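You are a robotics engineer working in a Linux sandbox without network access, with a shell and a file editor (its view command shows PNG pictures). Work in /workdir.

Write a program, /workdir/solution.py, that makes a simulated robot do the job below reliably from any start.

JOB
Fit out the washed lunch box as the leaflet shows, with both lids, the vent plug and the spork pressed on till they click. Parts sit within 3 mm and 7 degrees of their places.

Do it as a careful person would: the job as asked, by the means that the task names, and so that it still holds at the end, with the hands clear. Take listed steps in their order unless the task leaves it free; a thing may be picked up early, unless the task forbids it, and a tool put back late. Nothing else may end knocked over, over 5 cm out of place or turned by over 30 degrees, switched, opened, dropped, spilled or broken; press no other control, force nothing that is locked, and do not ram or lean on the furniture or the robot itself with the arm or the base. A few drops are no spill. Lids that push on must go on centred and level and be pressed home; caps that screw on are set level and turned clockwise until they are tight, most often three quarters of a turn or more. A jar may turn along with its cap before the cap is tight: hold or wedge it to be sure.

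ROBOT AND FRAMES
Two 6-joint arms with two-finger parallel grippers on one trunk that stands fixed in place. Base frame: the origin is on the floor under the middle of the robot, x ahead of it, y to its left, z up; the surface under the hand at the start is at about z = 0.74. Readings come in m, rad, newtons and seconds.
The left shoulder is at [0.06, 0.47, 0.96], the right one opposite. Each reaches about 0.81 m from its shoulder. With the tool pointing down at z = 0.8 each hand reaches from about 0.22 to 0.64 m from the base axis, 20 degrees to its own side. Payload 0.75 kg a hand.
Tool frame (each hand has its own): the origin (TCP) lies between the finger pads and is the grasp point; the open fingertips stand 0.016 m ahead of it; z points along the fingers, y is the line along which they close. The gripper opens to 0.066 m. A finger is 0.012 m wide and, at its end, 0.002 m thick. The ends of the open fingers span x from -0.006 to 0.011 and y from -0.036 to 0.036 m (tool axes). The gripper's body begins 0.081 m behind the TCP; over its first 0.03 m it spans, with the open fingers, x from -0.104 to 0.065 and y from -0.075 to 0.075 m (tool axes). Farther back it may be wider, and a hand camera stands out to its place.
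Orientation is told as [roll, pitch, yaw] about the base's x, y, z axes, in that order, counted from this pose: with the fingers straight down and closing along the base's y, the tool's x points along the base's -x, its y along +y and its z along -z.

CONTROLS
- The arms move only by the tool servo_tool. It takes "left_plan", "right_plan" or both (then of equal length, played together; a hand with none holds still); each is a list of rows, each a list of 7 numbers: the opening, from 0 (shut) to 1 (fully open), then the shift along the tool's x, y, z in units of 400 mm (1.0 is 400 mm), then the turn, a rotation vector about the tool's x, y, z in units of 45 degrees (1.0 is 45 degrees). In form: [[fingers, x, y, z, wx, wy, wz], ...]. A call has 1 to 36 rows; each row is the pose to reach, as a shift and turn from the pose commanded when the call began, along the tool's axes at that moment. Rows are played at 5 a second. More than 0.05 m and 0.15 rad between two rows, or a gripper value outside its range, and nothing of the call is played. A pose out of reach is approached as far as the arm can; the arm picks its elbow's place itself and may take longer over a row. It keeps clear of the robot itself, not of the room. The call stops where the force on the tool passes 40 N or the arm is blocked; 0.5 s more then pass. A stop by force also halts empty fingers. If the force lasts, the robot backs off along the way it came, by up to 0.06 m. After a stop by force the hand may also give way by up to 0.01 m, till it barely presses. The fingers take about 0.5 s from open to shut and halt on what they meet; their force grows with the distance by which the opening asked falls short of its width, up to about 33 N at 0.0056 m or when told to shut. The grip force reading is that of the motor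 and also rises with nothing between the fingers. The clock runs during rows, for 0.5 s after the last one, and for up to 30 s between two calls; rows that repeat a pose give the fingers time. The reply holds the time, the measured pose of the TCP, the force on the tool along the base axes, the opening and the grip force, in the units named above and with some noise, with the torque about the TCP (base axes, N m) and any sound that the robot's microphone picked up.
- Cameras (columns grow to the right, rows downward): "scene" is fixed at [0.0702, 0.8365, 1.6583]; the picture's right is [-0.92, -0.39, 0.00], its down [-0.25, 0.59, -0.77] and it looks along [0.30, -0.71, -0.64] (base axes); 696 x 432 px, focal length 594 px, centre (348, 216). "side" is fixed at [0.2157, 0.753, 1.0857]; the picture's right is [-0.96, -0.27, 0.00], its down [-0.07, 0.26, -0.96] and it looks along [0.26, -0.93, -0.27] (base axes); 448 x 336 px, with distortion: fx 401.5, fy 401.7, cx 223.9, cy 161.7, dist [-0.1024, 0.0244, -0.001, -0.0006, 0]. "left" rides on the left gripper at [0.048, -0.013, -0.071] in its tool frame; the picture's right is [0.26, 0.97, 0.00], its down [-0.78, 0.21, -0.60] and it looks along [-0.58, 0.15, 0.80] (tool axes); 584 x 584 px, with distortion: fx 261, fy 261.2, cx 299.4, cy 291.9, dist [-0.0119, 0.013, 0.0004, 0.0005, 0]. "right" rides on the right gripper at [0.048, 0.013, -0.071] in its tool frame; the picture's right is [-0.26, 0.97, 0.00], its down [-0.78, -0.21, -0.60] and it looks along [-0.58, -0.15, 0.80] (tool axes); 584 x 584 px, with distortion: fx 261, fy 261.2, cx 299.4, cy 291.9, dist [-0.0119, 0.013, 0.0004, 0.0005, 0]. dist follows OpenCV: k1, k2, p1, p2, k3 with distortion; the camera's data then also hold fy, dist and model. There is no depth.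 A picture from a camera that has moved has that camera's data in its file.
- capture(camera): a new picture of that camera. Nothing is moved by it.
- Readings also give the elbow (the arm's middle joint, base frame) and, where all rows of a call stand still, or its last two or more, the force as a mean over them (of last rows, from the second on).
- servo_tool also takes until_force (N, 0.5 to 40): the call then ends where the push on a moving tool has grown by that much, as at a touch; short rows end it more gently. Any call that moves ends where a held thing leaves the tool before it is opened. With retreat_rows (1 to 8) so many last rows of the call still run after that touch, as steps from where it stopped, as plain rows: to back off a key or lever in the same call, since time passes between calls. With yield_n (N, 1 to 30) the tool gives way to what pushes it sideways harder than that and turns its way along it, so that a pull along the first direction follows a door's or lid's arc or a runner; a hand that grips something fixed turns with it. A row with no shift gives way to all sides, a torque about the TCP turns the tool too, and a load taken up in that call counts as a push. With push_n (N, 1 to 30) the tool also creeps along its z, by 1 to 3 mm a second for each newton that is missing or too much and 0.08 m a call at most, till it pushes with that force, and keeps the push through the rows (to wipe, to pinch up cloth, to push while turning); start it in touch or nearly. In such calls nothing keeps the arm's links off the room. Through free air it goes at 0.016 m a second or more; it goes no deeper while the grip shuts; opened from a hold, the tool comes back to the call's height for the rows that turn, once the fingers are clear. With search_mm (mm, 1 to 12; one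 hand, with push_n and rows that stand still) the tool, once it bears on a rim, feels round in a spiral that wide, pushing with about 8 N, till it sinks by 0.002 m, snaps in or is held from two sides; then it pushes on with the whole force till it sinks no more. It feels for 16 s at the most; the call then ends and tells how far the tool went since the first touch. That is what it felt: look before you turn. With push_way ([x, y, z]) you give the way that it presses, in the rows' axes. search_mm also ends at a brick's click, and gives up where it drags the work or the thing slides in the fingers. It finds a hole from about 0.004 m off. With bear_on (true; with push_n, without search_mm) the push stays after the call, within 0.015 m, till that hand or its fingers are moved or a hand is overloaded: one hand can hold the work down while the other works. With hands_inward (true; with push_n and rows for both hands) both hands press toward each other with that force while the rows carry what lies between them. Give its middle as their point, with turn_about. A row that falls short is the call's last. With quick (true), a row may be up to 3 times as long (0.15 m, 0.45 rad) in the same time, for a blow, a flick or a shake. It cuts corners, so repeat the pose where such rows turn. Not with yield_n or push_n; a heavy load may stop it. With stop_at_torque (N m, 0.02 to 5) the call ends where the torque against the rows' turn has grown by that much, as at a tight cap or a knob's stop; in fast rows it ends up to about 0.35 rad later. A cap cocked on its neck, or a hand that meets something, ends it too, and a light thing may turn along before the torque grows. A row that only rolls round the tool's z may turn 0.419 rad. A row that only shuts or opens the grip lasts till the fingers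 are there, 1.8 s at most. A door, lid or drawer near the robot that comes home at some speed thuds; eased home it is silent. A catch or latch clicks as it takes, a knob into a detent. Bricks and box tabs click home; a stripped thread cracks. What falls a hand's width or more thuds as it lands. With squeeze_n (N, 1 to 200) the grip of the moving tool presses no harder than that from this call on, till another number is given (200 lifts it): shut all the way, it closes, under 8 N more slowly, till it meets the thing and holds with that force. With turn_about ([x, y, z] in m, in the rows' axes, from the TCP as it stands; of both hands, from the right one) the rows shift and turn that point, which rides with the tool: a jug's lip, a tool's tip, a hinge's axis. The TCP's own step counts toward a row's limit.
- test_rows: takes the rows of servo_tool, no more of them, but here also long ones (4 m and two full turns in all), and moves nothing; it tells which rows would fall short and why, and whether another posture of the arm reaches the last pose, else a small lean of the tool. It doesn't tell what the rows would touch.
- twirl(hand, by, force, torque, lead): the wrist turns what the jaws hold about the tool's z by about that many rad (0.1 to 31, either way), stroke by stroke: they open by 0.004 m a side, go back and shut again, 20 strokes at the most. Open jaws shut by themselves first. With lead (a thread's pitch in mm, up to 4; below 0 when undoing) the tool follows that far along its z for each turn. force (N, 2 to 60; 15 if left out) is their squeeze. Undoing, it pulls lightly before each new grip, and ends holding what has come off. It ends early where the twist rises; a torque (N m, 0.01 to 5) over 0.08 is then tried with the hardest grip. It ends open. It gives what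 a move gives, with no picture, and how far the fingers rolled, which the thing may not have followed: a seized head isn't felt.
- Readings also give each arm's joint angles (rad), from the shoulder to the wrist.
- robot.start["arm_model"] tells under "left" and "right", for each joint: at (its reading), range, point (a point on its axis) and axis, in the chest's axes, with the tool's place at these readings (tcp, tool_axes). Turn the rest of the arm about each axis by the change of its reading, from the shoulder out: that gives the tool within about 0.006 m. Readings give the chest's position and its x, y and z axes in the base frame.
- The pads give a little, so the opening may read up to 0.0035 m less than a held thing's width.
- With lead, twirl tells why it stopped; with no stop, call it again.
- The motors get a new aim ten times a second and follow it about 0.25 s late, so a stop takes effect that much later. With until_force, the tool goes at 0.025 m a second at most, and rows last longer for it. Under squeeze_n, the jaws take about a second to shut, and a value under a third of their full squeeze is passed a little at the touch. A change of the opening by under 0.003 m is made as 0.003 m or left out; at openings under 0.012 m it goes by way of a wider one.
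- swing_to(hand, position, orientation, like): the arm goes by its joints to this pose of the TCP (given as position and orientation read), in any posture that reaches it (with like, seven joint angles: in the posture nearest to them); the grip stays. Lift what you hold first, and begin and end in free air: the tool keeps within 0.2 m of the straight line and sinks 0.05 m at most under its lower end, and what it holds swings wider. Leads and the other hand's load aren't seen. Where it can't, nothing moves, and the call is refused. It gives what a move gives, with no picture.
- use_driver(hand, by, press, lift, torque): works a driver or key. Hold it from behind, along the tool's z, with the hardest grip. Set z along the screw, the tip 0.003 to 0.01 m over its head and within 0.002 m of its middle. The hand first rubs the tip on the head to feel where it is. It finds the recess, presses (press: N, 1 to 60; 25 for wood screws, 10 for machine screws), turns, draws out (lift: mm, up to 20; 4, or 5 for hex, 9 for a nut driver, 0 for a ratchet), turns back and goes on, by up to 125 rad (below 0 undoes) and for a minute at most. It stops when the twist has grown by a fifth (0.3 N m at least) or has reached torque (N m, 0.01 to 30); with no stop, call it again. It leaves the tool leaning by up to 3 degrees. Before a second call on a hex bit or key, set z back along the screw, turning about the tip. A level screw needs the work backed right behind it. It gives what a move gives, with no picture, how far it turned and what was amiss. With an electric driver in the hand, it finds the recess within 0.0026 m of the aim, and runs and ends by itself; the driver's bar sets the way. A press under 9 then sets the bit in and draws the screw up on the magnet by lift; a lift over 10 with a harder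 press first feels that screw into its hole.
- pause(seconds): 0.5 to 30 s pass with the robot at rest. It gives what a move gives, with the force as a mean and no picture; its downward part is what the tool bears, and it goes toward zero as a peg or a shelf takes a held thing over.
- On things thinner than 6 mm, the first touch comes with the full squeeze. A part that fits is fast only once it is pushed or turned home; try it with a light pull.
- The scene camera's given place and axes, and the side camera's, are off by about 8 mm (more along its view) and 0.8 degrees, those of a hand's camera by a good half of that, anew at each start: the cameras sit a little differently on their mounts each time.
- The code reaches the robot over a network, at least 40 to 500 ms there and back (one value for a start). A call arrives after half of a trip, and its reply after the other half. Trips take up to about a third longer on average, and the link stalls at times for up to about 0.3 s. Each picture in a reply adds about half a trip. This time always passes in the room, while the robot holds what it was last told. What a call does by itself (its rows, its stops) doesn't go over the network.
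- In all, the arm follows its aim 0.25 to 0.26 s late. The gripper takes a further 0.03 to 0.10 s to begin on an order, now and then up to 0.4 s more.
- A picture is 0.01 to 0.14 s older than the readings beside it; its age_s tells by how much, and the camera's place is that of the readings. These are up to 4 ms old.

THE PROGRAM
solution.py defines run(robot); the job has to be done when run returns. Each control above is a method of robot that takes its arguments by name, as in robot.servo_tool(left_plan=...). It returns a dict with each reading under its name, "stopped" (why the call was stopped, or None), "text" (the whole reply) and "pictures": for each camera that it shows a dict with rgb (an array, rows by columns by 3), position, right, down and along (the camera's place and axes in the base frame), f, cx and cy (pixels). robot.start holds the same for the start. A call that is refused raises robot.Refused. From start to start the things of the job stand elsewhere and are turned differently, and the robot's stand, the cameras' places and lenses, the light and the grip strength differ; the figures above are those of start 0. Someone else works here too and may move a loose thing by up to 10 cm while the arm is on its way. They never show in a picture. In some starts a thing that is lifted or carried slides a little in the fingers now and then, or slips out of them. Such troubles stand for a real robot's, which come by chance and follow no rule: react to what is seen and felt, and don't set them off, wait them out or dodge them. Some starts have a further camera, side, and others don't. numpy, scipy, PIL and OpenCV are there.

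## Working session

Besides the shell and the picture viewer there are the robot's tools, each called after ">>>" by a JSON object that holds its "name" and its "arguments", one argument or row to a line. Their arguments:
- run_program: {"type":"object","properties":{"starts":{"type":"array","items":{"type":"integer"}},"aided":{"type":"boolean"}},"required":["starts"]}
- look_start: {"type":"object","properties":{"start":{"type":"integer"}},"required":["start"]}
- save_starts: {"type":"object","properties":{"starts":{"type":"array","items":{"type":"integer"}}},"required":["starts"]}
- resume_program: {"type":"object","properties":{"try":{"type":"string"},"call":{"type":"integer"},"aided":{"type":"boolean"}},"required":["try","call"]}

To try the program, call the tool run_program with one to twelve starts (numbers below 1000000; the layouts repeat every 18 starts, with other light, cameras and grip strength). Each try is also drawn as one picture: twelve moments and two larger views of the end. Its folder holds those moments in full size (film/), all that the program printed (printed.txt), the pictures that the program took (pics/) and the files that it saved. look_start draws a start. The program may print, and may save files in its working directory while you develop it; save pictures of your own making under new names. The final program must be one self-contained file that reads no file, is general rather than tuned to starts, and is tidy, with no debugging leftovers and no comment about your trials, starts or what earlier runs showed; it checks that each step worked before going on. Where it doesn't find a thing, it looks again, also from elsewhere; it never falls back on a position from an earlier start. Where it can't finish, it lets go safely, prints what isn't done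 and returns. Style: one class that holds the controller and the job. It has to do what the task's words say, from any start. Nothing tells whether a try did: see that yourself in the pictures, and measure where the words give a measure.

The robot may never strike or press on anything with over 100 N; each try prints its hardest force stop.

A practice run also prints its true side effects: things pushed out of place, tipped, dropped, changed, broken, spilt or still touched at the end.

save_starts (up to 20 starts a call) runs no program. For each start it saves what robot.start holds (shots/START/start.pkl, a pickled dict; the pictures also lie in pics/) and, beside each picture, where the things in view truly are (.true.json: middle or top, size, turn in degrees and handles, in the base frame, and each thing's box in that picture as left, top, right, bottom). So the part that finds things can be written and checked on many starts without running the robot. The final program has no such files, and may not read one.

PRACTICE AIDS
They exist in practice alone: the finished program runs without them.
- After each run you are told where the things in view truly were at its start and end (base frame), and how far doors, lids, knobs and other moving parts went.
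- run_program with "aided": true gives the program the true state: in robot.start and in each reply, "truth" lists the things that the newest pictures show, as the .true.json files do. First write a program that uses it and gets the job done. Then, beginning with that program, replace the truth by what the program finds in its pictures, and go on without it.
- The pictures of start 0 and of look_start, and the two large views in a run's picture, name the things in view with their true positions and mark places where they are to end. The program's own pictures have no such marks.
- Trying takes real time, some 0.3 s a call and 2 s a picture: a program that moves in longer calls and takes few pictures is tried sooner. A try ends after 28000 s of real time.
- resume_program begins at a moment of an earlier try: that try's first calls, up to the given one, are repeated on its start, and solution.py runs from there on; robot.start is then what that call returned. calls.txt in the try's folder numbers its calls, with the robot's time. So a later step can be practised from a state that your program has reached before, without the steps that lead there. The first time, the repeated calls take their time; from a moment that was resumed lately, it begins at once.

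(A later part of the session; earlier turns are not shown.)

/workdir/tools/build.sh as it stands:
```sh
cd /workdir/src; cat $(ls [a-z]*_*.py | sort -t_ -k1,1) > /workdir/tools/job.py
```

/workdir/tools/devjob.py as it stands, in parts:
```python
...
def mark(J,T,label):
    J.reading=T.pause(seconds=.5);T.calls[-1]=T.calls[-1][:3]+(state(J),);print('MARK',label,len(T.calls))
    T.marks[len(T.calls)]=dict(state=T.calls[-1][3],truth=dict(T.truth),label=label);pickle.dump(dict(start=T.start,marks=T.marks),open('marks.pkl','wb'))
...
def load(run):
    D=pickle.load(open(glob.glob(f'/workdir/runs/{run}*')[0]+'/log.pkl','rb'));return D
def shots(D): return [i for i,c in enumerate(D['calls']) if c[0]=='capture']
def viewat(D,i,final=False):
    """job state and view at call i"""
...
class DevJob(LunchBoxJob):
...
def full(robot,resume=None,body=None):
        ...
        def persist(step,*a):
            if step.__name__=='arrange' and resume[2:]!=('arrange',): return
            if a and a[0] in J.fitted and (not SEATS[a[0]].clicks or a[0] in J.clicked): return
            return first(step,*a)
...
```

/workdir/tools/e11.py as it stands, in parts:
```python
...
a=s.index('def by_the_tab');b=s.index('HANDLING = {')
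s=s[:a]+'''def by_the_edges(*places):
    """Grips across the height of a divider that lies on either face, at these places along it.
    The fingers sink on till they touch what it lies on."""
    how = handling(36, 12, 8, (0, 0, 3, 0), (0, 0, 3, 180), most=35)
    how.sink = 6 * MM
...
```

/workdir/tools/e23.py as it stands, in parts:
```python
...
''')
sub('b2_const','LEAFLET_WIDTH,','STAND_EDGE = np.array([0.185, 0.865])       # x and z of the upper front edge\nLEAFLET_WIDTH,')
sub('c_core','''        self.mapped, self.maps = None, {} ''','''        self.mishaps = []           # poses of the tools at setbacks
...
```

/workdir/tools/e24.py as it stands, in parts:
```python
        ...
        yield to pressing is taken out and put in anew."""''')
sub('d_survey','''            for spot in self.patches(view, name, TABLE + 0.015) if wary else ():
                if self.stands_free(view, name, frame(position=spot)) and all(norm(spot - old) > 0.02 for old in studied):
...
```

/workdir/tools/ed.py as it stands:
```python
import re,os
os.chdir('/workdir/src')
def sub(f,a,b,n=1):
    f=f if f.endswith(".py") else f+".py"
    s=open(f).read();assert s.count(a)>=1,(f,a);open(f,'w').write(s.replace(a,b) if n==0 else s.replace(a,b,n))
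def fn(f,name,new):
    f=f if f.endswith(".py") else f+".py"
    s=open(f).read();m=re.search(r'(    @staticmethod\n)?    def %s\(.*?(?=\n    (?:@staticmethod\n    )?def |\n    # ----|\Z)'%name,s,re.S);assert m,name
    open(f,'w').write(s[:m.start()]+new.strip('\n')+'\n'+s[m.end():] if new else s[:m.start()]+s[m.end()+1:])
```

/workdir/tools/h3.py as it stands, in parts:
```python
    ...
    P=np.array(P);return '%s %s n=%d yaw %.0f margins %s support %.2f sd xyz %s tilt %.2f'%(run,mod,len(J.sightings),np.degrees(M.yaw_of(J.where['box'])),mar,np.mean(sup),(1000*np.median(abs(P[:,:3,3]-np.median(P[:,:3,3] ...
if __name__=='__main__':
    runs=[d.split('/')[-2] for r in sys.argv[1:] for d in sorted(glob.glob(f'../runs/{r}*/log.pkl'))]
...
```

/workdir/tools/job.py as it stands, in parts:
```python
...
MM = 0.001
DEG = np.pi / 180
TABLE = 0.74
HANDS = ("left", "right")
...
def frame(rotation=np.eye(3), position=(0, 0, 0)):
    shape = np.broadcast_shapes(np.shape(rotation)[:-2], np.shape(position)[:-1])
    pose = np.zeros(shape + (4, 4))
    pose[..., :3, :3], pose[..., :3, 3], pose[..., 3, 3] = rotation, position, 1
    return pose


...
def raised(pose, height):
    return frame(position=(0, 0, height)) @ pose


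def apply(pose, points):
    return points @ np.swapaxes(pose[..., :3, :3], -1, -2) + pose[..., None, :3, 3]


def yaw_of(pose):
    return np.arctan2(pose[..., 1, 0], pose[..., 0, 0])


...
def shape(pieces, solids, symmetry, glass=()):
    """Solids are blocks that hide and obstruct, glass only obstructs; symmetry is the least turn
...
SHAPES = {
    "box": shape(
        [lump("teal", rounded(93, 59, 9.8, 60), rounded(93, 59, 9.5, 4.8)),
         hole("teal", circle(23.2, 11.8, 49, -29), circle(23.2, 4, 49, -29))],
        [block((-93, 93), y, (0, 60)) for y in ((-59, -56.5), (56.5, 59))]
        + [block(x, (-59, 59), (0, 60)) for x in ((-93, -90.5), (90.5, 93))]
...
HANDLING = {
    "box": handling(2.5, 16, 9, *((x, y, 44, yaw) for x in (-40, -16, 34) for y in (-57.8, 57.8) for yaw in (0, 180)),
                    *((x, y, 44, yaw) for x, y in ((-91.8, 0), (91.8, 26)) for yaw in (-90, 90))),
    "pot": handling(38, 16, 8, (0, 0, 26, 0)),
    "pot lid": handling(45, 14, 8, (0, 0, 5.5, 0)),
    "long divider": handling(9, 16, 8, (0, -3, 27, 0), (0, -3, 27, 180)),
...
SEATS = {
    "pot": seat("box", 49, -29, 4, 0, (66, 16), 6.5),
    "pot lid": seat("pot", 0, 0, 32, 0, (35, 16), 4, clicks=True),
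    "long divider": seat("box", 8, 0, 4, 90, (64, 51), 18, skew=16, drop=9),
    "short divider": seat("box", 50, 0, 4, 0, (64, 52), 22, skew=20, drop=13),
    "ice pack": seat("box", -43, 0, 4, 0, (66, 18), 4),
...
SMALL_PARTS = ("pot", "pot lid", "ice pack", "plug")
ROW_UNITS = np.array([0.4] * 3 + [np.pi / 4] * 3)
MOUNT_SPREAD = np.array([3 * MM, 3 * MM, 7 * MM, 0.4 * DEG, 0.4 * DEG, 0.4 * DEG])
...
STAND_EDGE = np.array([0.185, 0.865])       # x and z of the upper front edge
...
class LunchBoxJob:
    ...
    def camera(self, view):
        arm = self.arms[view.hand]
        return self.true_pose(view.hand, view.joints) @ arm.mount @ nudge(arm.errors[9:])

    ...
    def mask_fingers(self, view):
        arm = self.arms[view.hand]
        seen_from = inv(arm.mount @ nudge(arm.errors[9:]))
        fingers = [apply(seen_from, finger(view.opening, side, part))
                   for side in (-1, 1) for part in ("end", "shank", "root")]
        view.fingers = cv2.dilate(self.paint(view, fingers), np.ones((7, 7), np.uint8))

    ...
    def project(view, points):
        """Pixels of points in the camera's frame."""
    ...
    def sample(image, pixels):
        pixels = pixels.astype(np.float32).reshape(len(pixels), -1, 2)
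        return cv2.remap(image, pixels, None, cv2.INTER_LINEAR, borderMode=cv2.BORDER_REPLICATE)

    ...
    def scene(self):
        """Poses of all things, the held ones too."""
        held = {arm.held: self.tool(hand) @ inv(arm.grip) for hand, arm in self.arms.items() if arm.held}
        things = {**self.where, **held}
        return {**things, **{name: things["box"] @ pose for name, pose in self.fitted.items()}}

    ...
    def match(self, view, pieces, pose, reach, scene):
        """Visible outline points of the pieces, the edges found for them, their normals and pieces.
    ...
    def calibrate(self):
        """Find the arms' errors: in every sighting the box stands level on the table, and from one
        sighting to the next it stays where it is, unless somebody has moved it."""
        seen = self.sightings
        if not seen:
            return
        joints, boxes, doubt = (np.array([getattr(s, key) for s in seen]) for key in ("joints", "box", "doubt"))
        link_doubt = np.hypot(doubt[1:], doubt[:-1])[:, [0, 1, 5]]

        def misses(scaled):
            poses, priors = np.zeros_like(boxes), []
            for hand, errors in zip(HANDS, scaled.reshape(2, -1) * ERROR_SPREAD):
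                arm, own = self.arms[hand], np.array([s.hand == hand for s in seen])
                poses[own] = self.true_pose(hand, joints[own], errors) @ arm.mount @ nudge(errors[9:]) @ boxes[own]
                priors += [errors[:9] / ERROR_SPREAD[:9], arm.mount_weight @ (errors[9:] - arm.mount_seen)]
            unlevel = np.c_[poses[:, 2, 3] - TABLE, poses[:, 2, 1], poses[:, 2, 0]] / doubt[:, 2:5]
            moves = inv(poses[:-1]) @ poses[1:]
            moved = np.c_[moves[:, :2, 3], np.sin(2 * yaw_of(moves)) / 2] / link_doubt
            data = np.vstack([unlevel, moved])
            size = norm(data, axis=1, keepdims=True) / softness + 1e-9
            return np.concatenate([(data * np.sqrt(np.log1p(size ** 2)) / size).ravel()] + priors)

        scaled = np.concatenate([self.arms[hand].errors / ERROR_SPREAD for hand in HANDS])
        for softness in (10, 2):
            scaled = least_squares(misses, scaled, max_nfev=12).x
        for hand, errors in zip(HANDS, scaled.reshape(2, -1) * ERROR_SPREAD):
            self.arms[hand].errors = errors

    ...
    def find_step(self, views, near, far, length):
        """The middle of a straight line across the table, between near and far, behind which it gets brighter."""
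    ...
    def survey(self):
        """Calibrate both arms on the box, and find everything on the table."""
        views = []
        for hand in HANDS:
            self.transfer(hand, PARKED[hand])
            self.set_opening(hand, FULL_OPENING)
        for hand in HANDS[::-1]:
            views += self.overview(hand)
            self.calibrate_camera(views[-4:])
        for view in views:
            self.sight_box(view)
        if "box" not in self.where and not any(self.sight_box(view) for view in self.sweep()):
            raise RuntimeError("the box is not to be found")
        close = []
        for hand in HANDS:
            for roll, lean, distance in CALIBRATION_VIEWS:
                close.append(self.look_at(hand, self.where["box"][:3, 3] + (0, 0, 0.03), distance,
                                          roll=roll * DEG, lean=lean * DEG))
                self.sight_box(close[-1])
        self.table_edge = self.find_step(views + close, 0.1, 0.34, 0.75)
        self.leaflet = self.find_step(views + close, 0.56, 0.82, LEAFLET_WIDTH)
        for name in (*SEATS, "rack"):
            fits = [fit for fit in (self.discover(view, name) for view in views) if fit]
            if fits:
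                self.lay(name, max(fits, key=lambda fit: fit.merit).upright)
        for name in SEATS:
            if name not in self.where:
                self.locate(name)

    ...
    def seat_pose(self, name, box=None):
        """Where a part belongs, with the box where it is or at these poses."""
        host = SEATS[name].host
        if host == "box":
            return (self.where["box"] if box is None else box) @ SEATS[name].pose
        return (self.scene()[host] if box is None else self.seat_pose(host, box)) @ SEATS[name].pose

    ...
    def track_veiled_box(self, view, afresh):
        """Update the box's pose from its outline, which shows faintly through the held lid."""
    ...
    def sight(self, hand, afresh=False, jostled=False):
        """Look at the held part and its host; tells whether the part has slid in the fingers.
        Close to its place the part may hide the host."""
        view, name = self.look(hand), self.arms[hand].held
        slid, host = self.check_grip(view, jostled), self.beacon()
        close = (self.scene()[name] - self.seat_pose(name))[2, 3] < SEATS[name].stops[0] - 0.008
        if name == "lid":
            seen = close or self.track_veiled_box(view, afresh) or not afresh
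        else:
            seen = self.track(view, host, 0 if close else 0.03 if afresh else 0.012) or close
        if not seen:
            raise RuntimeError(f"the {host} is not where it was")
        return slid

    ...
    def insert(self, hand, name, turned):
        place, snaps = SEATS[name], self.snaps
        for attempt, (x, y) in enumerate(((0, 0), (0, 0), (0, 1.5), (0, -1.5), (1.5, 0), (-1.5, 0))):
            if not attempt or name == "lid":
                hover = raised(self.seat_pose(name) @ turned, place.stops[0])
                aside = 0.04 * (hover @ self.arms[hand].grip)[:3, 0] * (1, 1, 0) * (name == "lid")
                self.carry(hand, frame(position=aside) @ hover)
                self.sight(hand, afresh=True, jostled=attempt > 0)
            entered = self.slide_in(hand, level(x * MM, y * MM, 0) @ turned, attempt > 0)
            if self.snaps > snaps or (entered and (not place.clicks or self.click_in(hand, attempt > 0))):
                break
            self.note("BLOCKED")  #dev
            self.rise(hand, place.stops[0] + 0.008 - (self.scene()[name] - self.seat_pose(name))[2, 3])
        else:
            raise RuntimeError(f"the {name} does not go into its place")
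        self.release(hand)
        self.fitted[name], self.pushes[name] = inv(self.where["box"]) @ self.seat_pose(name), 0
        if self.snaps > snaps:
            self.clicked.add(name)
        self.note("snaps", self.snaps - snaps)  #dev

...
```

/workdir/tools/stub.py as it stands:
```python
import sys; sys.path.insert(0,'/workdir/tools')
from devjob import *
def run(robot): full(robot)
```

View /workdir/view/a.png

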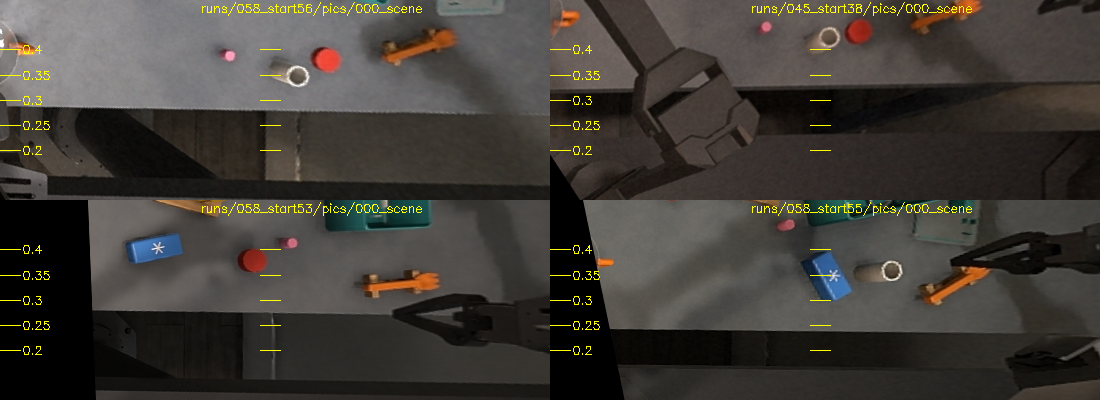

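```bash
cd /workdir; cat > solution.py <<'E'
import sys; sys.path.insert(0,'/workdir/tools')
from devjob import *
def body(J,T):
    J.survey();mark(J,T,'survey');print('The lunch EDGE',J.table_edge[:2,3]/MM,yaw_of(J.table_edge)/DEG,J.leaflet[:2,3]/MM,yaw_of(J.leaflet)/DEG)
    J.persist(J.arrange);mark(J,T,'arrange');print('The lunch BOX',J.where['box'][:2,3]/MM,yaw_of(J.where['box'])/DEG)
def run(robot): full(robot,None,body)
E
```

```text
(no output)
```

>>> {"name": "run_program", "arguments": {
  "starts": [56],
  "aided": true
}}

```text
start 56: the program ran to its end; ended at 298 s after 171 calls; force stops 0; side effects: none; picture: runs/059_start56/film.png
truly, at the start (base frame, m): lunch box middle [0.607, -0.107, 0.77], turned -121.0 degrees; dressing pot middle [0.376, -0.021, 0.76], turned -137.0 degrees; long divider middle [0.631, 0.086, 0.774], turned -87.0 degrees; short divider middle [0.59, 0.083, 0.774], turned -87.0 degrees; ice pack middle [0.574, 0.249, 0.751], turned -72.0 degrees; dressing pot lid middle [0.398, -0.105, 0.746], turned -46.0 degrees; lunch box lid middle [0.582, -0.369, 0.757], turned -178.0 degrees; vent plug middle [0.406, 0.086, 0.75], turned 156.0 degrees; spork middle [0.427, -0.27, 0.757], turned -71.0 degrees; spork rest middle [0.425, -0.266, 0.746], turned -71.0 degrees; juice jug middle [0.42, 0.556, 0.774], turned -90.0 degrees; juicer motor base middle [0.53, 0.775, 0.779], turned -90.0 degrees; dust cover middle [0.595, 0.575, 0.778], turned -90.0 degrees; drive spindle middle [0.415, 0.93, 0.788], turned -90.0 degrees; spindle holder middle [0.415, 0.93, 0.75], turned -90.0 degrees
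truly, at the end (base frame, m): lunch box middle [0.345, 0.047, 0.03], turned -2.0 degrees; dressing pot middle [0.376, -0.023, 0.76], turned -136.0 degrees; long divider middle [0.591, 0.087, 0.774], turned -72.0 degrees; short divider middle [0.55, 0.08, 0.774], turned -72.0 degrees; ice pack middle [0.574, 0.249, 0.751], turned -72.0 degrees; dressing pot lid middle [0.398, -0.105, 0.746], turned -46.0 degrees; lunch box lid middle [0.582, -0.369, 0.757], turned -178.0 degrees; vent plug middle [0.406, 0.086, 0.75], turned 156.0 degrees; spork middle [0.427, -0.27, 0.757], turned -71.0 degrees; juice jug middle [0.42, 0.556, 0.774], turned -90.0 degrees; spork rest middle [0.425, -0.266, 0.746], turned -71.0 degrees; dust cover middle [0.595, 0.575, 0.778], turned -90.0 degrees; juicer motor base middle [0.53, 0.775, 0.779], turned -90.0 degrees
The lunch EDGE [119.4 -70. ] -0.5 [ 746.7 -120. ] 7.0
Setback: the box is not to be found
Traceback (most recent call last):
```

```bash
cd /workdir; cat > tools/te3.py <<'E'
"""rectified survey views of the near part of the table for all logged runs"""
import sys,glob,pickle,os;sys.path.insert(0,'/workdir/tools')
from devjob import *
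from multiprocessing import Pool
def one(f):
    run=f.split('/')[-2];out=f'/workdir/view/edge/{run}.pkl'
    if os.path.exists(out): return
    try:
        D=load(run+'/'[:0]) if False else pickle.load(open(f,'rb'));M=pickle.load(open(f.replace('log','marks'),'rb'))['marks']
    except Exception: return
    if D['calls'][0][0]=='old': return
    st=pickle.loads(M[min(M)]['state']);idx=shots(D)[:20]
    if st.get('table_edge') is None: return
    x,y=np.arange(.1,.9,.002),np.arange(-.5,.45,.01);pts=np.stack(np.broadcast_arrays(x[:,None],y,TABLE),-1);W=[]
    for i in idx:
        J,v,_=viewat(D,i)
        for h in HANDS: J.arms[h].errors=st['arms'][h].errors
        J.mask_fingers(v);px=J.project(v,apply(inv(J.camera(v)),pts));w=J.sample(v.image,px)
        w[((px<0)|(px>v.image.shape[1::-1])).any(-1)|(J.sample(v.fingers,px)>0)]=np.nan;W.append(w.astype('f2'))
    pickle.dump(dict(W=np.array(W),edge=st['table_edge'],leaf=st['leaflet'],where=st['where']),open(out,'wb'))
os.makedirs('/workdir/view/edge',exist_ok=True)
if __name__=='__main__': Pool(6).map(one,sorted(glob.glob('/workdir/runs/04[3-9]*/log.pkl')+glob.glob('/workdir/runs/05[59]*/log.pkl')+glob.glob('/workdir/runs/0[6-9]*/log.pkl')),1)
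E
nproc; time python tools/te3.py; ls view/edge | wc -l; cat > tools/te4.py <<'E'
import sys,glob,pickle,warnings;sys.path.insert(0,'/workdir/tools');warnings.simplefilter('ignore')
from devjob import *
ims=[]
for f in sorted(f for r in sys.argv[1:] for f in glob.glob(f'/workdir/view/edge/{r}*')):
    D=pickle.load(open(f,'rb'));w=np.nan_to_num(np.nanmedian(D['W'].astype('f4'),0));w=np.ascontiguousarray(cv2.resize(np.clip(w*1.5,0,255).astype('u1'),(238,200))[::-1,::-1,::-1])
    for e in(D['edge'],D['leaf']):
        r=int((.9-e[0,3])/.004);cv2.line(w,(0,r),(12,r),(0,255,255))
    cv2.putText(w,f.split('/')[-1][:-4],(60,12),0,.4,(0,255,255));ims.append(w)
while len(ims)%5: ims.append(0*ims[0])
cv2.imwrite('/workdir/view/a.png',np.vstack([np.hstack(ims[i:i+5]) for i in range(0,len(ims),5)]))
E
python tools/te4.py 059 045 047_start4[0-6]
```

```text
2
37
real	0m10.376s
user	0m16.857s
sys	0m2.741s
```

View /workdir/view/a.png

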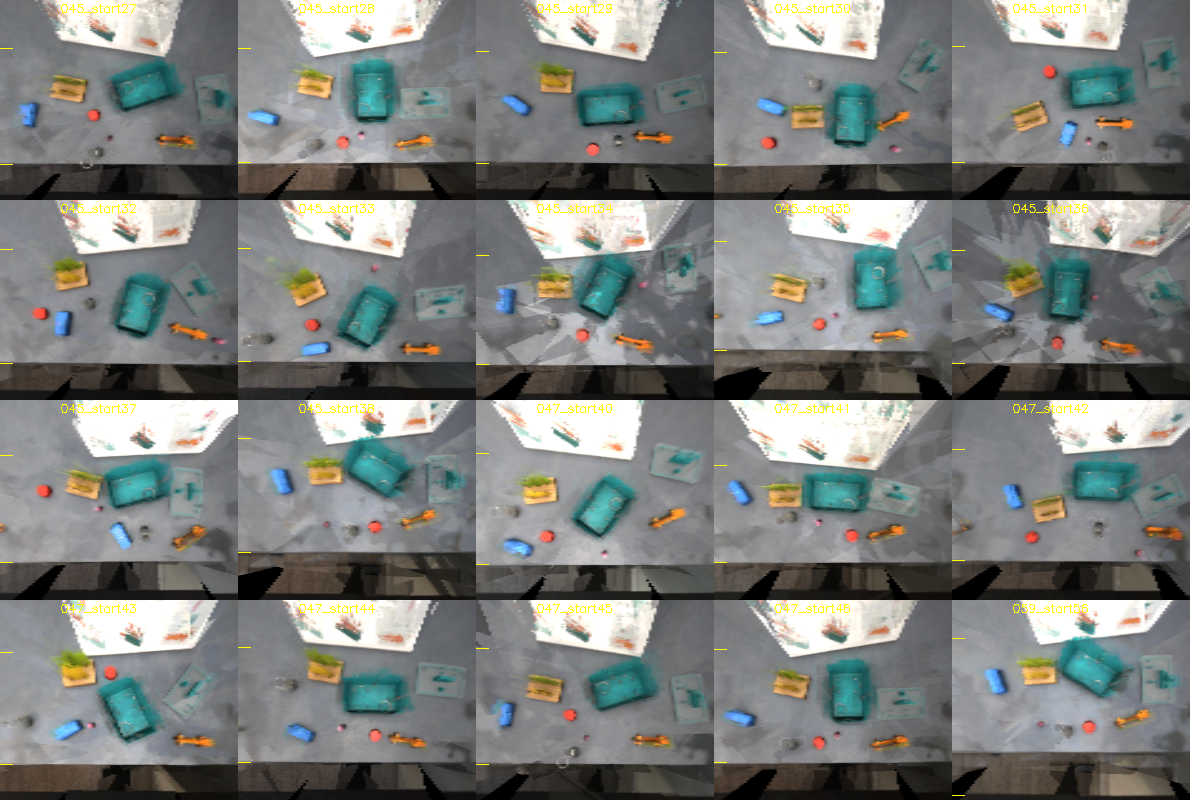

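```bash
cd /workdir; cat > tools/te5.py <<'E'
import sys,glob,pickle,warnings;sys.path.insert(0,'/workdir/tools');warnings.simplefilter('ignore')
from devjob import *
X=np.arange(.1,.9,.002);y=np.arange(-.5,.45,.01)
def prof(W,near,far,length,floor=.15):
    k=(X>=near)&(X<far);x=X[k];sh=np.log(W[:,k].astype('f4').max(-1)+5);sh=np.clip(sh[:,4:]-sh[:,:-4],-.6,.6)
    rise=np.float32(np.nansum(sh,0)/np.maximum(np.isfinite(sh).sum(0),1));yaws=np.arange(-20,20.1,.5)*DEG
    rows=np.arange(len(rise))[:,None,None]-np.tan(yaws)[:,None]*y/.002
    lines=LunchBoxJob.sample(rise,np.stack(np.broadcast_arrays(np.arange(len(y)),rows),-1)).reshape(rows.shape)
    sc=(np.maximum(lines-floor,0)@(abs(y[:,None]-y)<length/2)).max(-1);r,t=np.unravel_index(sc.argmax(),sc.shape)
    far_=abs(np.arange(len(sc))-r)>12
    return f"{x[r+2]*1000:.0f} {yaws[t]/DEG:4.1f} s{sc.max():4.1f}/{sc[far_][:,abs(yaws-yaws[t])<5*DEG].max():4.1f}/{sc[far_].max():4.1f}"
for f in sorted(glob.glob('/workdir/view/edge/*')):
    D=pickle.load(open(f,'rb'));print(f.split('/')[-1][:-4].ljust(12),prof(D['W'],.1,.34,.75),'|',prof(D['W'],.19,.4,.75),'|',prof(D['W'],.56,.82,.42))
E
python tools/te5.py
```

```text
043_start21  250 -0.5 s31.9/21.2/21.2 | 250 -0.5 s31.9/ 6.3/ 6.3 | 702  2.5 s14.2/ 1.6/ 2.7
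043_start22  240  0.0 s31.3/20.8/20.8 | 240  0.0 s31.3/ 5.1/ 5.1 | 682 -7.0 s14.7/ 1.1/ 2.6
043_start23  248  0.0 s31.4/17.2/17.2 | 248  0.0 s31.4/ 5.7/ 5.7 | 636 -5.5 s14.3/ 0.4/ 2.4
043_start24  254  0.0 s29.9/25.2/25.2 | 254  0.0 s29.9/ 5.5/ 5.5 | 684  4.5 s16.4/ 4.5/ 4.5
043_start25  240  0.0 s30.3/18.6/18.6 | 240  0.0 s30.3/ 5.8/ 5.8 | 680  4.5 s16.1/ 2.5/ 3.5
043_start26  250  0.0 s32.4/21.8/21.8 | 250  0.0 s32.4/ 5.2/ 5.2 | 714 -5.5 s17.0/ 2.6/ 2.7
045_start27  242 -0.5 s30.7/14.9/14.9 | 242 -0.5 s30.7/ 7.0/ 7.0 | 706 -9.5 s15.0/ 1.3/ 2.1
045_start28  248  0.5 s30.1/19.2/19.2 | 248  0.5 s30.1/ 7.5/ 7.5 | 694  9.5 s17.5/ 0.8/ 3.1
045_start29  248 -0.5 s30.9/20.5/20.5 | 248 -0.5 s30.9/ 4.5/ 4.7 | 696 -10.5 s14.3/ 0.6/ 2.3
045_start30  240  1.0 s31.5/19.0/19.0 | 240  1.0 s31.5/ 5.7/ 5.7 | 688 -8.0 s15.7/ 0.3/ 2.4
045_start31  248  0.0 s31.0/18.7/18.7 | 248  0.0 s31.0/ 4.8/ 4.8 | 716 -5.0 s16.4/ 0.8/ 2.2
045_start32  246 -0.5 s31.3/18.3/18.3 | 246 -0.5 s31.3/ 7.6/ 7.6 | 694  5.5 s16.4/ 1.5/ 3.3
045_start33  254  0.0 s31.8/22.4/22.4 | 254  0.0 s31.8/ 4.6/ 4.6 | 704 -10.5 s15.0/ 0.4/ 2.4
045_start34  240  0.0 s32.5/18.8/18.8 | 240  0.0 s32.5/ 7.5/ 7.5 | 676  5.0 s14.9/ 1.0/ 2.6
045_start35  300 -0.5 s29.5/20.8/20.8 | 300 -0.5 s29.5/ 5.8/ 6.7 | 746 -8.5 s12.0/ 0.8/ 1.4
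045_start36  246  0.0 s30.7/20.1/20.1 | 246  0.0 s30.7/ 5.6/ 5.6 | 718 -6.5 s15.3/ 3.6/ 4.2
045_start37  252  0.5 s27.9/20.1/20.1 | 252  0.5 s27.9/ 3.9/ 4.3 | 674  2.0 s12.9/ 3.3/ 3.5
045_start38  290  0.0 s29.6/26.0/26.0 | 290  0.0 s29.6/ 5.6/ 6.2 | 732  7.0 s12.6/ 3.4/ 3.4
047_start39  250  0.0 s30.3/23.3/23.3 | 250  0.0 s30.3/ 4.2/ 4.2 | 700  2.5 s14.3/ 1.8/ 3.0
047_start40  240  0.0 s30.0/21.5/21.5 | 240  0.0 s30.0/ 4.1/ 4.2 | 680 -6.5 s15.4/ 1.9/ 2.9
047_start41  250  0.0 s31.0/18.1/18.1 | 250  0.0 s31.0/ 4.2/ 4.2 | 638 -5.5 s15.9/ 0.4/ 2.7
047_start42  256  0.0 s30.5/24.3/24.3 | 256  0.0 s30.5/ 4.1/ 4.3 | 684  4.5 s15.6/ 4.7/ 4.7
047_start43  242  0.0 s32.0/23.1/23.1 | 242  0.0 s32.0/ 6.8/ 6.8 | 682  4.5 s16.2/ 2.9/ 3.8
047_start44  250  0.0 s32.1/21.1/21.1 | 250  0.0 s32.1/ 4.9/ 4.9 | 714 -5.5 s17.0/ 2.6/ 2.6
047_start45  242 -0.5 s27.6/17.7/17.7 | 242 -0.5 s27.6/ 5.0/ 5.0 | 704 -9.0 s15.8/ 1.4/ 2.3
047_start46  248  0.5 s30.8/18.9/18.9 | 248  0.5 s30.8/ 5.3/ 5.3 | 692  9.5 s17.2/ 0.9/ 3.1
047_start47  246 -0.5 s30.5/20.3/20.3 | 246 -0.5 s30.5/ 6.6/ 6.6 | 694 -10.5 s14.0/ 0.5/ 2.2
047_start48  240  1.0 s32.7/20.0/20.0 | 240  1.0 s32.7/ 7.0/ 7.0 | 688 -8.0 s17.2/ 0.4/ 2.5
047_start49  244  0.0 s31.1/20.2/20.2 | 244  0.0 s31.1/ 6.0/ 6.0 | 714 -5.0 s16.4/ 0.9/ 2.2
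047_start50  244 -1.0 s30.5/20.5/20.5 | 244 -1.0 s30.5/ 5.9/ 5.9 | 692  6.0 s15.3/ 2.7/ 3.4
055_start0   244  0.0 s30.6/21.1/21.1 | 244  0.0 s30.6/ 6.8/ 6.8 | 718 -7.0 s17.5/ 4.3/ 4.7
055_start12  240  1.0 s29.2/21.3/21.3 | 240  1.0 s29.2/ 4.7/ 4.7 | 688 -8.0 s15.4/ 0.3/ 2.4
055_start14  244 -1.0 s30.2/18.6/18.6 | 244 -1.0 s30.2/ 5.5/ 5.5 | 692  6.0 s15.3/ 2.5/ 3.2
055_start2   292  0.0 s29.0/27.2/27.2 | 292  0.0 s29.0/ 4.5/ 5.1 | 732  6.5 s12.0/ 3.9/ 3.9
055_start4   238  0.0 s31.7/19.9/19.9 | 238  0.0 s31.7/ 5.2/ 5.2 | 682 -7.0 s16.7/ 1.5/ 2.8
055_start6   254  0.0 s30.5/18.2/18.2 | 254  0.0 s30.5/ 5.3/ 5.3 | 684  4.5 s15.2/ 4.7/ 4.7
059_start56  120 -0.5 s26.8/26.0/26.0 | 290  0.0 s26.0/ 4.3/ 5.0 | 732  7.0 s11.7/ 3.8/ 3.8
```

```bash
cd /workdir; cat > tools/e122.py <<'E'
from ed import *
sub('d_survey','self.find_step(views + close, 0.1, 0.34, 0.75)','self.find_step(views + close, STAND_EDGE[0], 0.4, 0.75)')
E
cd tools; python e122.py; sh build.sh; cp stub.py ../solution.py
```

```text
(no output)
```

>>> {"name": "run_program", "arguments": {
  "starts": [54,55,56],
  "aided": true
}}

```text
start 54: the program ran to its end; ended at 839 s after 639 calls; force stops 0; side effects: none; picture: runs/060_start54/film.png
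truly, at the start (base frame, m): lunch box middle [0.516, -0.016, 0.77], turned 173.0 degrees; dressing pot middle [0.368, 0.209, 0.76], turned 2.0 degrees; long divider middle [0.586, 0.151, 0.774], turned -70.0 degrees; short divider middle [0.547, 0.137, 0.774], turned -70.0 degrees; ice pack middle [0.449, 0.242, 0.751], turned -24.0 degrees; dressing pot lid middle [0.331, 0.022, 0.746], turned 104.0 degrees; lunch box lid middle [0.523, -0.385, 0.757], turned 26.0 degrees; vent plug middle [0.507, -0.121, 0.75], turned -131.0 degrees; spork middle [0.313, -0.211, 0.757], turned -102.0 degrees; spork rest middle [0.314, -0.207, 0.746], turned -102.0 degrees; peg rack middle [0.568, 0.145, 0.755], turned -70.0 degrees
truly, at the end (base frame, m): lunch box middle [0.332, 0.018, 0.77], turned 90.0 degrees; dressing pot middle [0.361, 0.068, 0.764], turned 48.0 degrees; long divider middle [0.331, 0.029, 0.768], turned 180.0 degrees; short divider middle [0.332, 0.068, 0.768], turned -91.0 degrees; ice pack middle [0.332, -0.023, 0.755], turned 89.0 degrees; dressing pot lid middle [0.361, 0.068, 0.782], turned 161.0 degrees; lunch box lid middle [0.332, 0.018, 0.811], turned 90.0 degrees; vent plug middle [0.296, 0.018, 0.814], turned -74.0 degrees; spork middle [0.368, 0.018, 0.81], turned 89.0 degrees; spork rest middle [0.314, -0.206, 0.746], turned -102.0 degrees
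The lunch box is fitted out.

start 55: the program ran to its end; ended at 851 s after 636 calls; force stops 0; side effects: none; picture: runs/060_start55/film.png
truly, at the start (base frame, m): lunch box middle [0.531, -0.097, 0.77], turned -76.0 degrees; dressing pot middle [0.363, -0.132, 0.76], turned -135.0 degrees; long divider middle [0.57, 0.095, 0.774], turned -105.0 degrees; short divider middle [0.53, 0.105, 0.774], turned -105.0 degrees; ice pack middle [0.355, -0.043, 0.751], turned 121.0 degrees; dressing pot lid middle [0.527, 0.257, 0.746], turned 102.0 degrees; lunch box lid middle [0.518, -0.295, 0.757], turned -6.0 degrees; vent plug middle [0.454, 0.041, 0.75], turned -40.0 degrees; spork middle [0.344, -0.299, 0.757], turned -59.0 degrees; spork rest middle [0.341, -0.295, 0.746], turned -59.0 degrees; peg rack middle [0.551, 0.1, 0.755], turned -105.0 degrees; leaflet middle [0.764, -0.143, 0.873], turned -88.0 degrees
truly, at the end (base frame, m): lunch box middle [0.335, 0.014, 0.77], turned 88.0 degrees; dressing pot middle [0.366, 0.063, 0.764], turned -150.0 degrees; long divider middle [0.335, 0.025, 0.768], turned 178.0 degrees; short divider middle [0.337, 0.064, 0.768], turned -92.0 degrees; ice pack middle [0.334, -0.027, 0.755], turned 88.0 degrees; dressing pot lid middle [0.366, 0.063, 0.782], turned 126.0 degrees; lunch box lid middle [0.335, 0.014, 0.811], turned 88.0 degrees; vent plug middle [0.299, 0.016, 0.815], turned -74.0 degrees; spork middle [0.371, 0.013, 0.81], turned 88.0 degrees; juice jug middle [0.37, 0.506, 0.774], turned -90.0 degrees; dust cover middle [0.545, 0.525, 0.778], turned -90.0 degrees; spork rest middle [0.341, -0.295, 0.746], turned -59.0 degrees
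Setback: the box is not where it was
The lunch box is fitted out.

start 56: the program ran to its end; ended at 782 s after 605 calls; force stops 0; side effects: none; picture: runs/060_start56/film.png
truly, at the start (base frame, m): lunch box middle [0.607, -0.107, 0.77], turned -121.0 degrees; dressing pot middle [0.376, -0.021, 0.76], turned -137.0 degrees; long divider middle [0.631, 0.086, 0.774], turned -87.0 degrees; short divider middle [0.59, 0.083, 0.774], turned -87.0 degrees; ice pack middle [0.574, 0.249, 0.751], turned -72.0 degrees; dressing pot lid middle [0.398, -0.105, 0.746], turned -46.0 degrees; lunch box lid middle [0.582, -0.369, 0.757], turned -178.0 degrees; vent plug middle [0.406, 0.086, 0.75], turned 156.0 degrees; spork middle [0.427, -0.27, 0.757], turned -71.0 degrees; spork rest middle [0.425, -0.266, 0.746], turned -71.0 degrees; juice jug middle [0.42, 0.556, 0.774], turned -90.0 degrees; juicer motor base middle [0.53, 0.775, 0.779], turned -90.0 degrees; dust cover middle [0.595, 0.575, 0.778], turned -90.0 degrees; drive spindle middle [0.415, 0.93, 0.788], turned -90.0 degrees; spindle holder middle [0.415, 0.93, 0.75], turned -90.0 degrees
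truly, at the end (base frame, m): lunch box middle [0.413, -0.023, 0.77], turned 180.0 degrees; dressing pot middle [0.364, 0.006, 0.764], turned -179.0 degrees; long divider middle [0.402, -0.023, 0.768], turned -90.0 degrees; short divider middle [0.363, -0.023, 0.768], turned 1.0 degrees; ice pack middle [0.454, -0.024, 0.755], turned -180.0 degrees; dressing pot lid middle [0.364, 0.006, 0.782], turned 3.0 degrees; lunch box lid middle [0.413, -0.023, 0.811], turned 180.0 degrees; vent plug middle [0.412, -0.059, 0.814], turned 154.0 degrees; spork middle [0.413, 0.013, 0.81], turned 180.0 degrees; juice jug middle [0.42, 0.556, 0.774], turned -90.0 degrees; dust cover middle [0.595, 0.575, 0.778], turned -90.0 degrees; spork rest middle [0.425, -0.266, 0.746], turned -71.0 degrees; juicer motor base middle [0.53, 0.775, 0.779], turned -90.0 degrees
Setback: the pot lid does not lie as expected
The lunch box is fitted out.
```

```bash
cd /workdir; grep -n -B8 -A8 "Setback" runs/060_start55/full.txt | cut -c1-170; grep -h "track box" runs/060_start55/full.txt | awk '{print $1,$4,$5}' | tr '\n' ';'; cat tools/show.py | head -30
```

```text
371-[417]     down [ 0.1  0.1 -5.7 -0.2 -0.4 -0. ] [0.8, 0.0, 1.4]
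372-[418]     down [-0.1 -0.7 -2.5 -0.2 -0.4 -0. ] [0.5, 0.0, 0.8]
373-[419]     down [-0.5 -0.8 -0.7 -0.2 -0.4 -0. ] [-0.3, 0.5, 1.4]
374-[419]   lowered 3 [-0.5 -0.8 -0.7 -0.2 -0.4 -0. ]
375-[421] closed 41.2 [-1.4 -0.  -0.8] 0.05 29.1
376-[423] grip ice pack 215 0.85 [ 0.2  0.2 -0.6  0.2  0.   0. ] -0.75 
377-[426] grip ice pack 240 0.95 [ 0.1 -0.   0.2  0.1 -0.8  0. ] -0.48 
378-[426] track box 19 0.9 [ 0.8 -0.   0.   0.1 -0.4 -0.5] [0.6 1.5 0.6 0.3 0.3 0.6] 0.02 
379:Setback: the box is not where it was
380-[429]     down [ -0.6   0.9 -95.6   0.3   0.4  -0.3] [0.6, -0.2, 0.3]
381-[430]     down [ -0.7   1.2 -80.1   0.3   0.4  -0.3] [0.9, -0.9, 0.7]
382-[431]     down [  0.3   0.4 -65.1   0.3   0.4  -0.1] [0.0, -0.7, 1.3]
383-[432]     down [ -0.2   0.6 -49.1   0.3   0.4   0.1] [0.0, -1.1, 0.5]
384-[433]     down [ -0.5   0.3 -33.9   0.3   0.3   0. ] [0.4, -0.3, 1.3]
385-[434]     down [ -0.5  -0.3 -18.8   0.4   0.3   0.1] [-0.2, -0.4, -0.2]
386-[435]     down [-0.4 -0.1 -5.3  0.3  0.1  0.2] [-0.3, 0.2, 0.6]
387-[436]     down [-1.4  0.7 -2.9  0.5  0.4 -0.3] [0.4, 0.9, 0.9]
[118] 344 0.86;[122] 79 0.98;[154] 82 0.87;[173] 265 0.87;[178] 247 0.9;[184] 160 0.96;[204] 265 0.99;[223] 95 0.98;[228] 54 0.96;[235] 119 0.98;[255] 150 0.99;[274] 206 0.99;[280] 62 0.97;[285] 65 0.97;[287] 76 0.97;[300] 62 0.97;[304] 63 0.97;[306] 75 0.97;[317] 69 0.97;[321] 67 0.97;[323] 73 0.97;[332] 70 0.97;[340] 65 0.97;[342] 76 0.97;[362] 159 0.98;[380] 176 0.99;[385] 206 0.99;[389] 206 0.99;[391] 182 0.99;[407] 93 0.9;[426] 19 0.9;[447] 227 0.99;[465] 103 0.98;[470] 53 0.95;[475] 59 0.97;[487] 272 0.99;"""show.py RUN call[:name,name] ... : pictures with fits redone"""
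from devjob import *
D=load(sys.argv[1]);ims=[];sc=float(sys.argv[2])
for a in sys.argv[3:]:
    i,_,names=a.partition(':');i=str(min(k+1 for k in shots(D) if k+1>=int(i)));J,v,tr=viewat(D,int(i)-1);fits=[];J.robot=SimpleNamespace(calls=[0]*int(i))
    f0=J.fit_pieces
    for a in J.arms.values(): a.in_view=getattr(a,"in_view",50)
    def spy(*a,**k): fits.append(f0(*a,**k));return fits[-1]
    J.fit_pieces=spy;keep=[]
    for n in filter(None,names.replace('_',' ').split(',')):
        fits.clear();J.check_grip(v) if n=='g' else J.track(v,n);keep.append(max(fits,key=lambda f:f.count))
    im=pic(J,v,fits=keep,sc=sc,crop=(0,0,584,500));cv2.putText(im,i,(4,20),0,.7,(0,255,255),2);ims.append(im)
mont(ims,'../view/a.png',3 if len(ims)!=4 else 2)
```

```bash
cd /workdir/tools; python show.py 060_start55 0.7 426:g,box 465:g,box 470:g,box
```

```text
[426] grip ice pack 240 0.95 [ 0.1 -0.   0.2  0.1 -0.8  0. ] -0.48 
[426] track box 19 0.9 [ 0.8 -0.   0.   0.1 -0.4 -0.5] [0.6 1.5 0.6 0.3 0.3 0.6] 0.02 
[465] grip ice pack 228 0.9 [ 0.1  0.1  0.5 -0.  -0.1 -0. ] -0.43 
[465] track box 103 0.98 [ 0.3 -0.6 -0.2 -0.2 -0.   0. ] [0.1 0.2 0.3 0.2 0.3 0.1] 0.0 
[470] grip ice pack 214 0.84 [ 0.1  0.1  0.5  0.1 -0.1 -0. ] -0.35 
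[470] track box 53 0.95 [ 0.1  0.1  0.1  0.2 -0.  -0.2] [0.3 0.6 0.6 0.3 0.2 0.1] 0.0 
```

View /workdir/view/a.png

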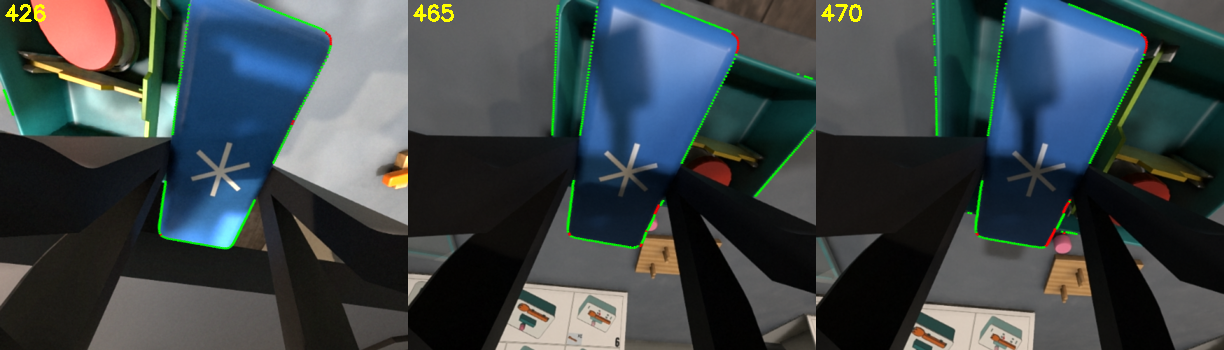

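```bash
cd /workdir/tools; cat > te6.py <<'E'
from devjob import *
D=load('060_start55');J,v,_=viewat(D,425);h=v.hand;arm=J.arms[h];box=J.where['box']
for name in('ice pack',):
  for t,turned in enumerate(SHAPES[name].turns):
    for off in((0,0,0),(0,0,.05),(.04,0,0),(-.04,0,0),(-.04,0,.03),(0,.04,0),(0,-.04,0)):
        row=[]
        for g in HANDLING[name].grips[::3]:
            tool=raised(J.seat_pose(name)@turned,SEATS[name].stops[0])@g
            tool=frame(position=off[0]*tool[:3,0]*(1,1,0)+off[1]*tool[:3,1]+(0,0,off[2]))@tool
            cam=tool@arm.mount;J.camera=lambda view:cam;sc={**J.scene(),name:tool@inv(g),'box':None}
            s=J.match(v,SHAPES['box'].pieces[:1],box,3,sc)[0];row.append('%3d/%3d'%((abs(s[:,0])>.085).sum(),(abs(s[:,1])>.052).sum()))
        print(t,str(off).ljust(16),*row)
print(np.degrees(np.arcsin(arm.grip[2,0])))
E
python te6.py; grep -h "track box" ../runs/04[57]*/full.txt | awk '$4<45{print $1,$4,$5}' | tr '\n' ';'
```

```text
0 (0, 0, 0)         29/136  48/ 28  56/ 31  60/ 57  65/ 70  64/ 38  26/  0
0 (0, 0, 0.05)      16/ 62  30/ 71  48/ 56  13/ 33  91/ 40 111/ 59 133/ 60
0 (0.04, 0, 0)      25/123  45/148  44/131  66/144  43/ 39  11/ 38  65/ 87
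0 (-0.04, 0, 0)     43/ 66  61/ 40  80/  7  67/  0 111/  0  66/  0  67/ 43
0 (-0.04, 0, 0.03)  41/ 72  60/ 44  35/ 32  44/  3  60/ 66  74/ 75  88/ 73
0 (0, 0.04, 0)       5/ 49   0/ 14   0/ 15  16/ 86  32/ 29  27/ 17  37/ 25
0 (0, -0.04, 0)     66/158  82/123  58/ 70  41/ 37  36/ 47  88/  1 133/  0
1 (0, 0, 0)         61/140  62/102  58/ 57  57/ 34  50/ 12  72/  0 101/  0
1 (0, 0, 0.05)      15/ 57  40/ 68  66/ 69 100/133 111/ 34 147/ 26 148/ 18
1 (0.04, 0, 0)      22/152  23/154  25/151  33/143  64/109  70/133  78/ 35
1 (-0.04, 0, 0)     94/127  85/ 39  53/  3  52/  0 140/  0 184/  5 237/ 21
1 (-0.04, 0, 0.03)  60/ 66  98/118 110/  6  91/  1 155/ 40 180/ 47 165/ 42
1 (0, 0.04, 0)      66/154  82/120  83/ 85  36/ 26  34/ 39  98/  1 141/  0
1 (0, -0.04, 0)      4/107   0/ 67   0/ 14  16/ 43  18/ 22  18/  0  45/  0
0.029864719934019898
[164] 5 0.03;[165] 4 0.01;[399] 21 0.91;[442] 27 0.93;
```

```bash
cd /workdir; cat > tools/e123.py <<'E'
from ed import *
sub('b2_const','''ROW_UNITS =''','''BULKY_PARTS = ("ice pack", "lid")       # over their places they hide the box, so it is first looked at from aside
ROW_UNITS =''')
sub('f_hand','''            seen = close or self.track_veiled_box(view, afresh) or not afresh
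''','''            seen = close or self.track_veiled_box(view, afresh)
''')
sub('f_hand','''        if not seen:
            raise RuntimeError(f"the {host} is not where it was")''','''        if not seen and (afresh or name not in BULKY_PARTS):
            raise RuntimeError(f"the {host} is not where it was")''')
sub('f_hand','''if not attempt or name == "lid":''','''if not attempt or name in BULKY_PARTS:''')
sub('f_hand','''(1, 1, 0) * (name == "lid")''','''(1, 1, 0) * (name in BULKY_PARTS)''')
E
cd tools; python e123.py; sh build.sh; cat > pm.py <<'E'
"""pm.py RUN first last step size: montage of a run's own pictures"""
import sys,glob,cv2,numpy as np
r,a,b,st,sz=sys.argv[1],*map(int,sys.argv[2:6]);fs=[f for f in sorted(glob.glob(f'/workdir/runs/{r}/pics/*.png')) if a<=int(f.split('/')[-1].split('_')[0])<=b][::st];ims=[]
for f in fs:
    im=cv2.resize(cv2.imread(f)[:480,50:530],(sz,sz),interpolation=cv2.INTER_AREA);cv2.putText(im,f.split('/')[-1][:5],(2,14),0,.5,(0,255,255));ims.append(im)
n=1280//sz
while len(ims)%n: ims.append(0*ims[0])
cv2.imwrite('/workdir/view/a.png',np.vstack([np.hstack(ims[i:i+n]) for i in range(0,len(ims),n)]));print(len(fs))
E
python pm.py 058_start54 190 560 2 160
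```

```text
26
```

View /workdir/view/a.png

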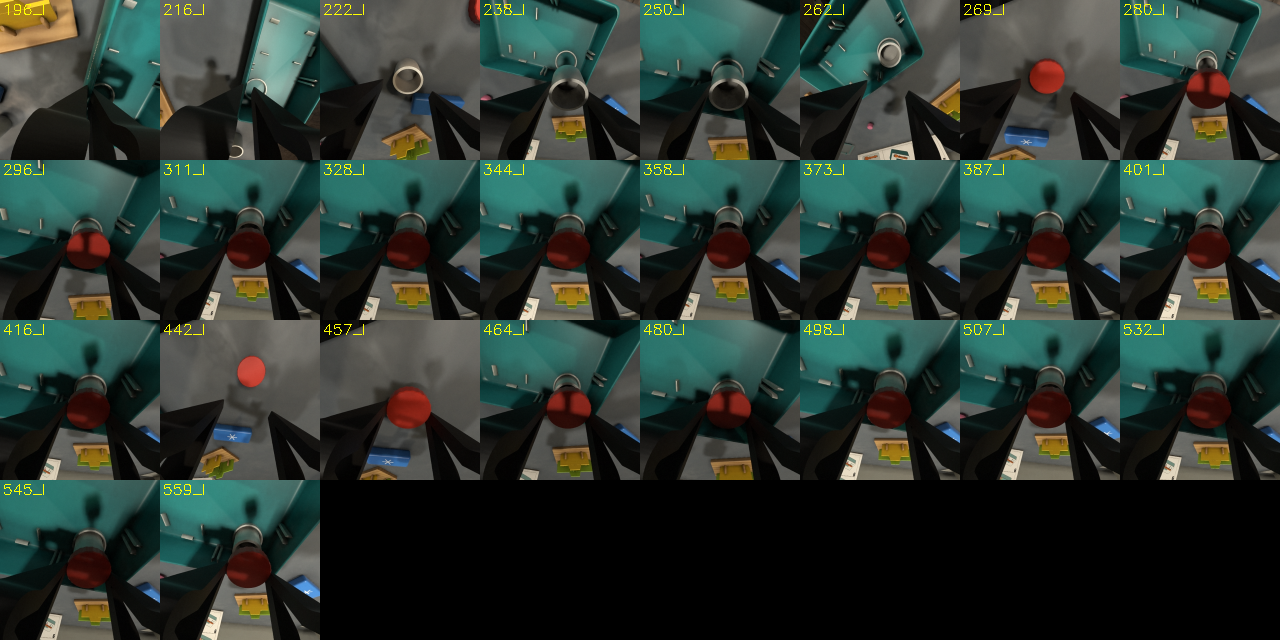

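```bash
cd /workdir; sed -n '280,345p' runs/058_start54/calls.txt | awk '{printf "%s:%s ",$1,substr($4,1,3)}'; cat > solution.py <<'E'
import sys; sys.path.insert(0,'/workdir/tools')
from devjob import *
def run(robot):
    r=robot.capture(camera='left')
    for t in r['truth']:
        if 'pot' in t['name'] or t['name']=='lunch box': print({k:v for k,v in t.items() if k not in('box',)})
    print(r['text'][:600])
E
```

```text
280:ser 281:ser 282:ser 283:ser 284:ser 285:ser 286:ser 287:ser 288:ser 289:cap 290:ser 291:ser 292:cap 293:ser 294:ser 295:ser 296:cap 297:ser 298:ser 299:ser 300:ser 301:ser 302:ser 303:ser 304:ser 305:ser 306:ser 307:cap 308:ser 309:ser 310:ser 311:ser 312:ser 313:ser 314:ser 315:ser 316:cap 317:ser 318:ser 319:ser 320:cap 321:ser 322:ser 323:ser 324:ser 325:ser 326:ser 327:ser 328:ser 329:ser 330:ser 331:ser 332:cap 333:ser 334:ser 335:cap 336:ser 337:ser 338:ser 339:cap 340:ser 341:ser 342:ser 343:ser 344:ser 345:ser 
```

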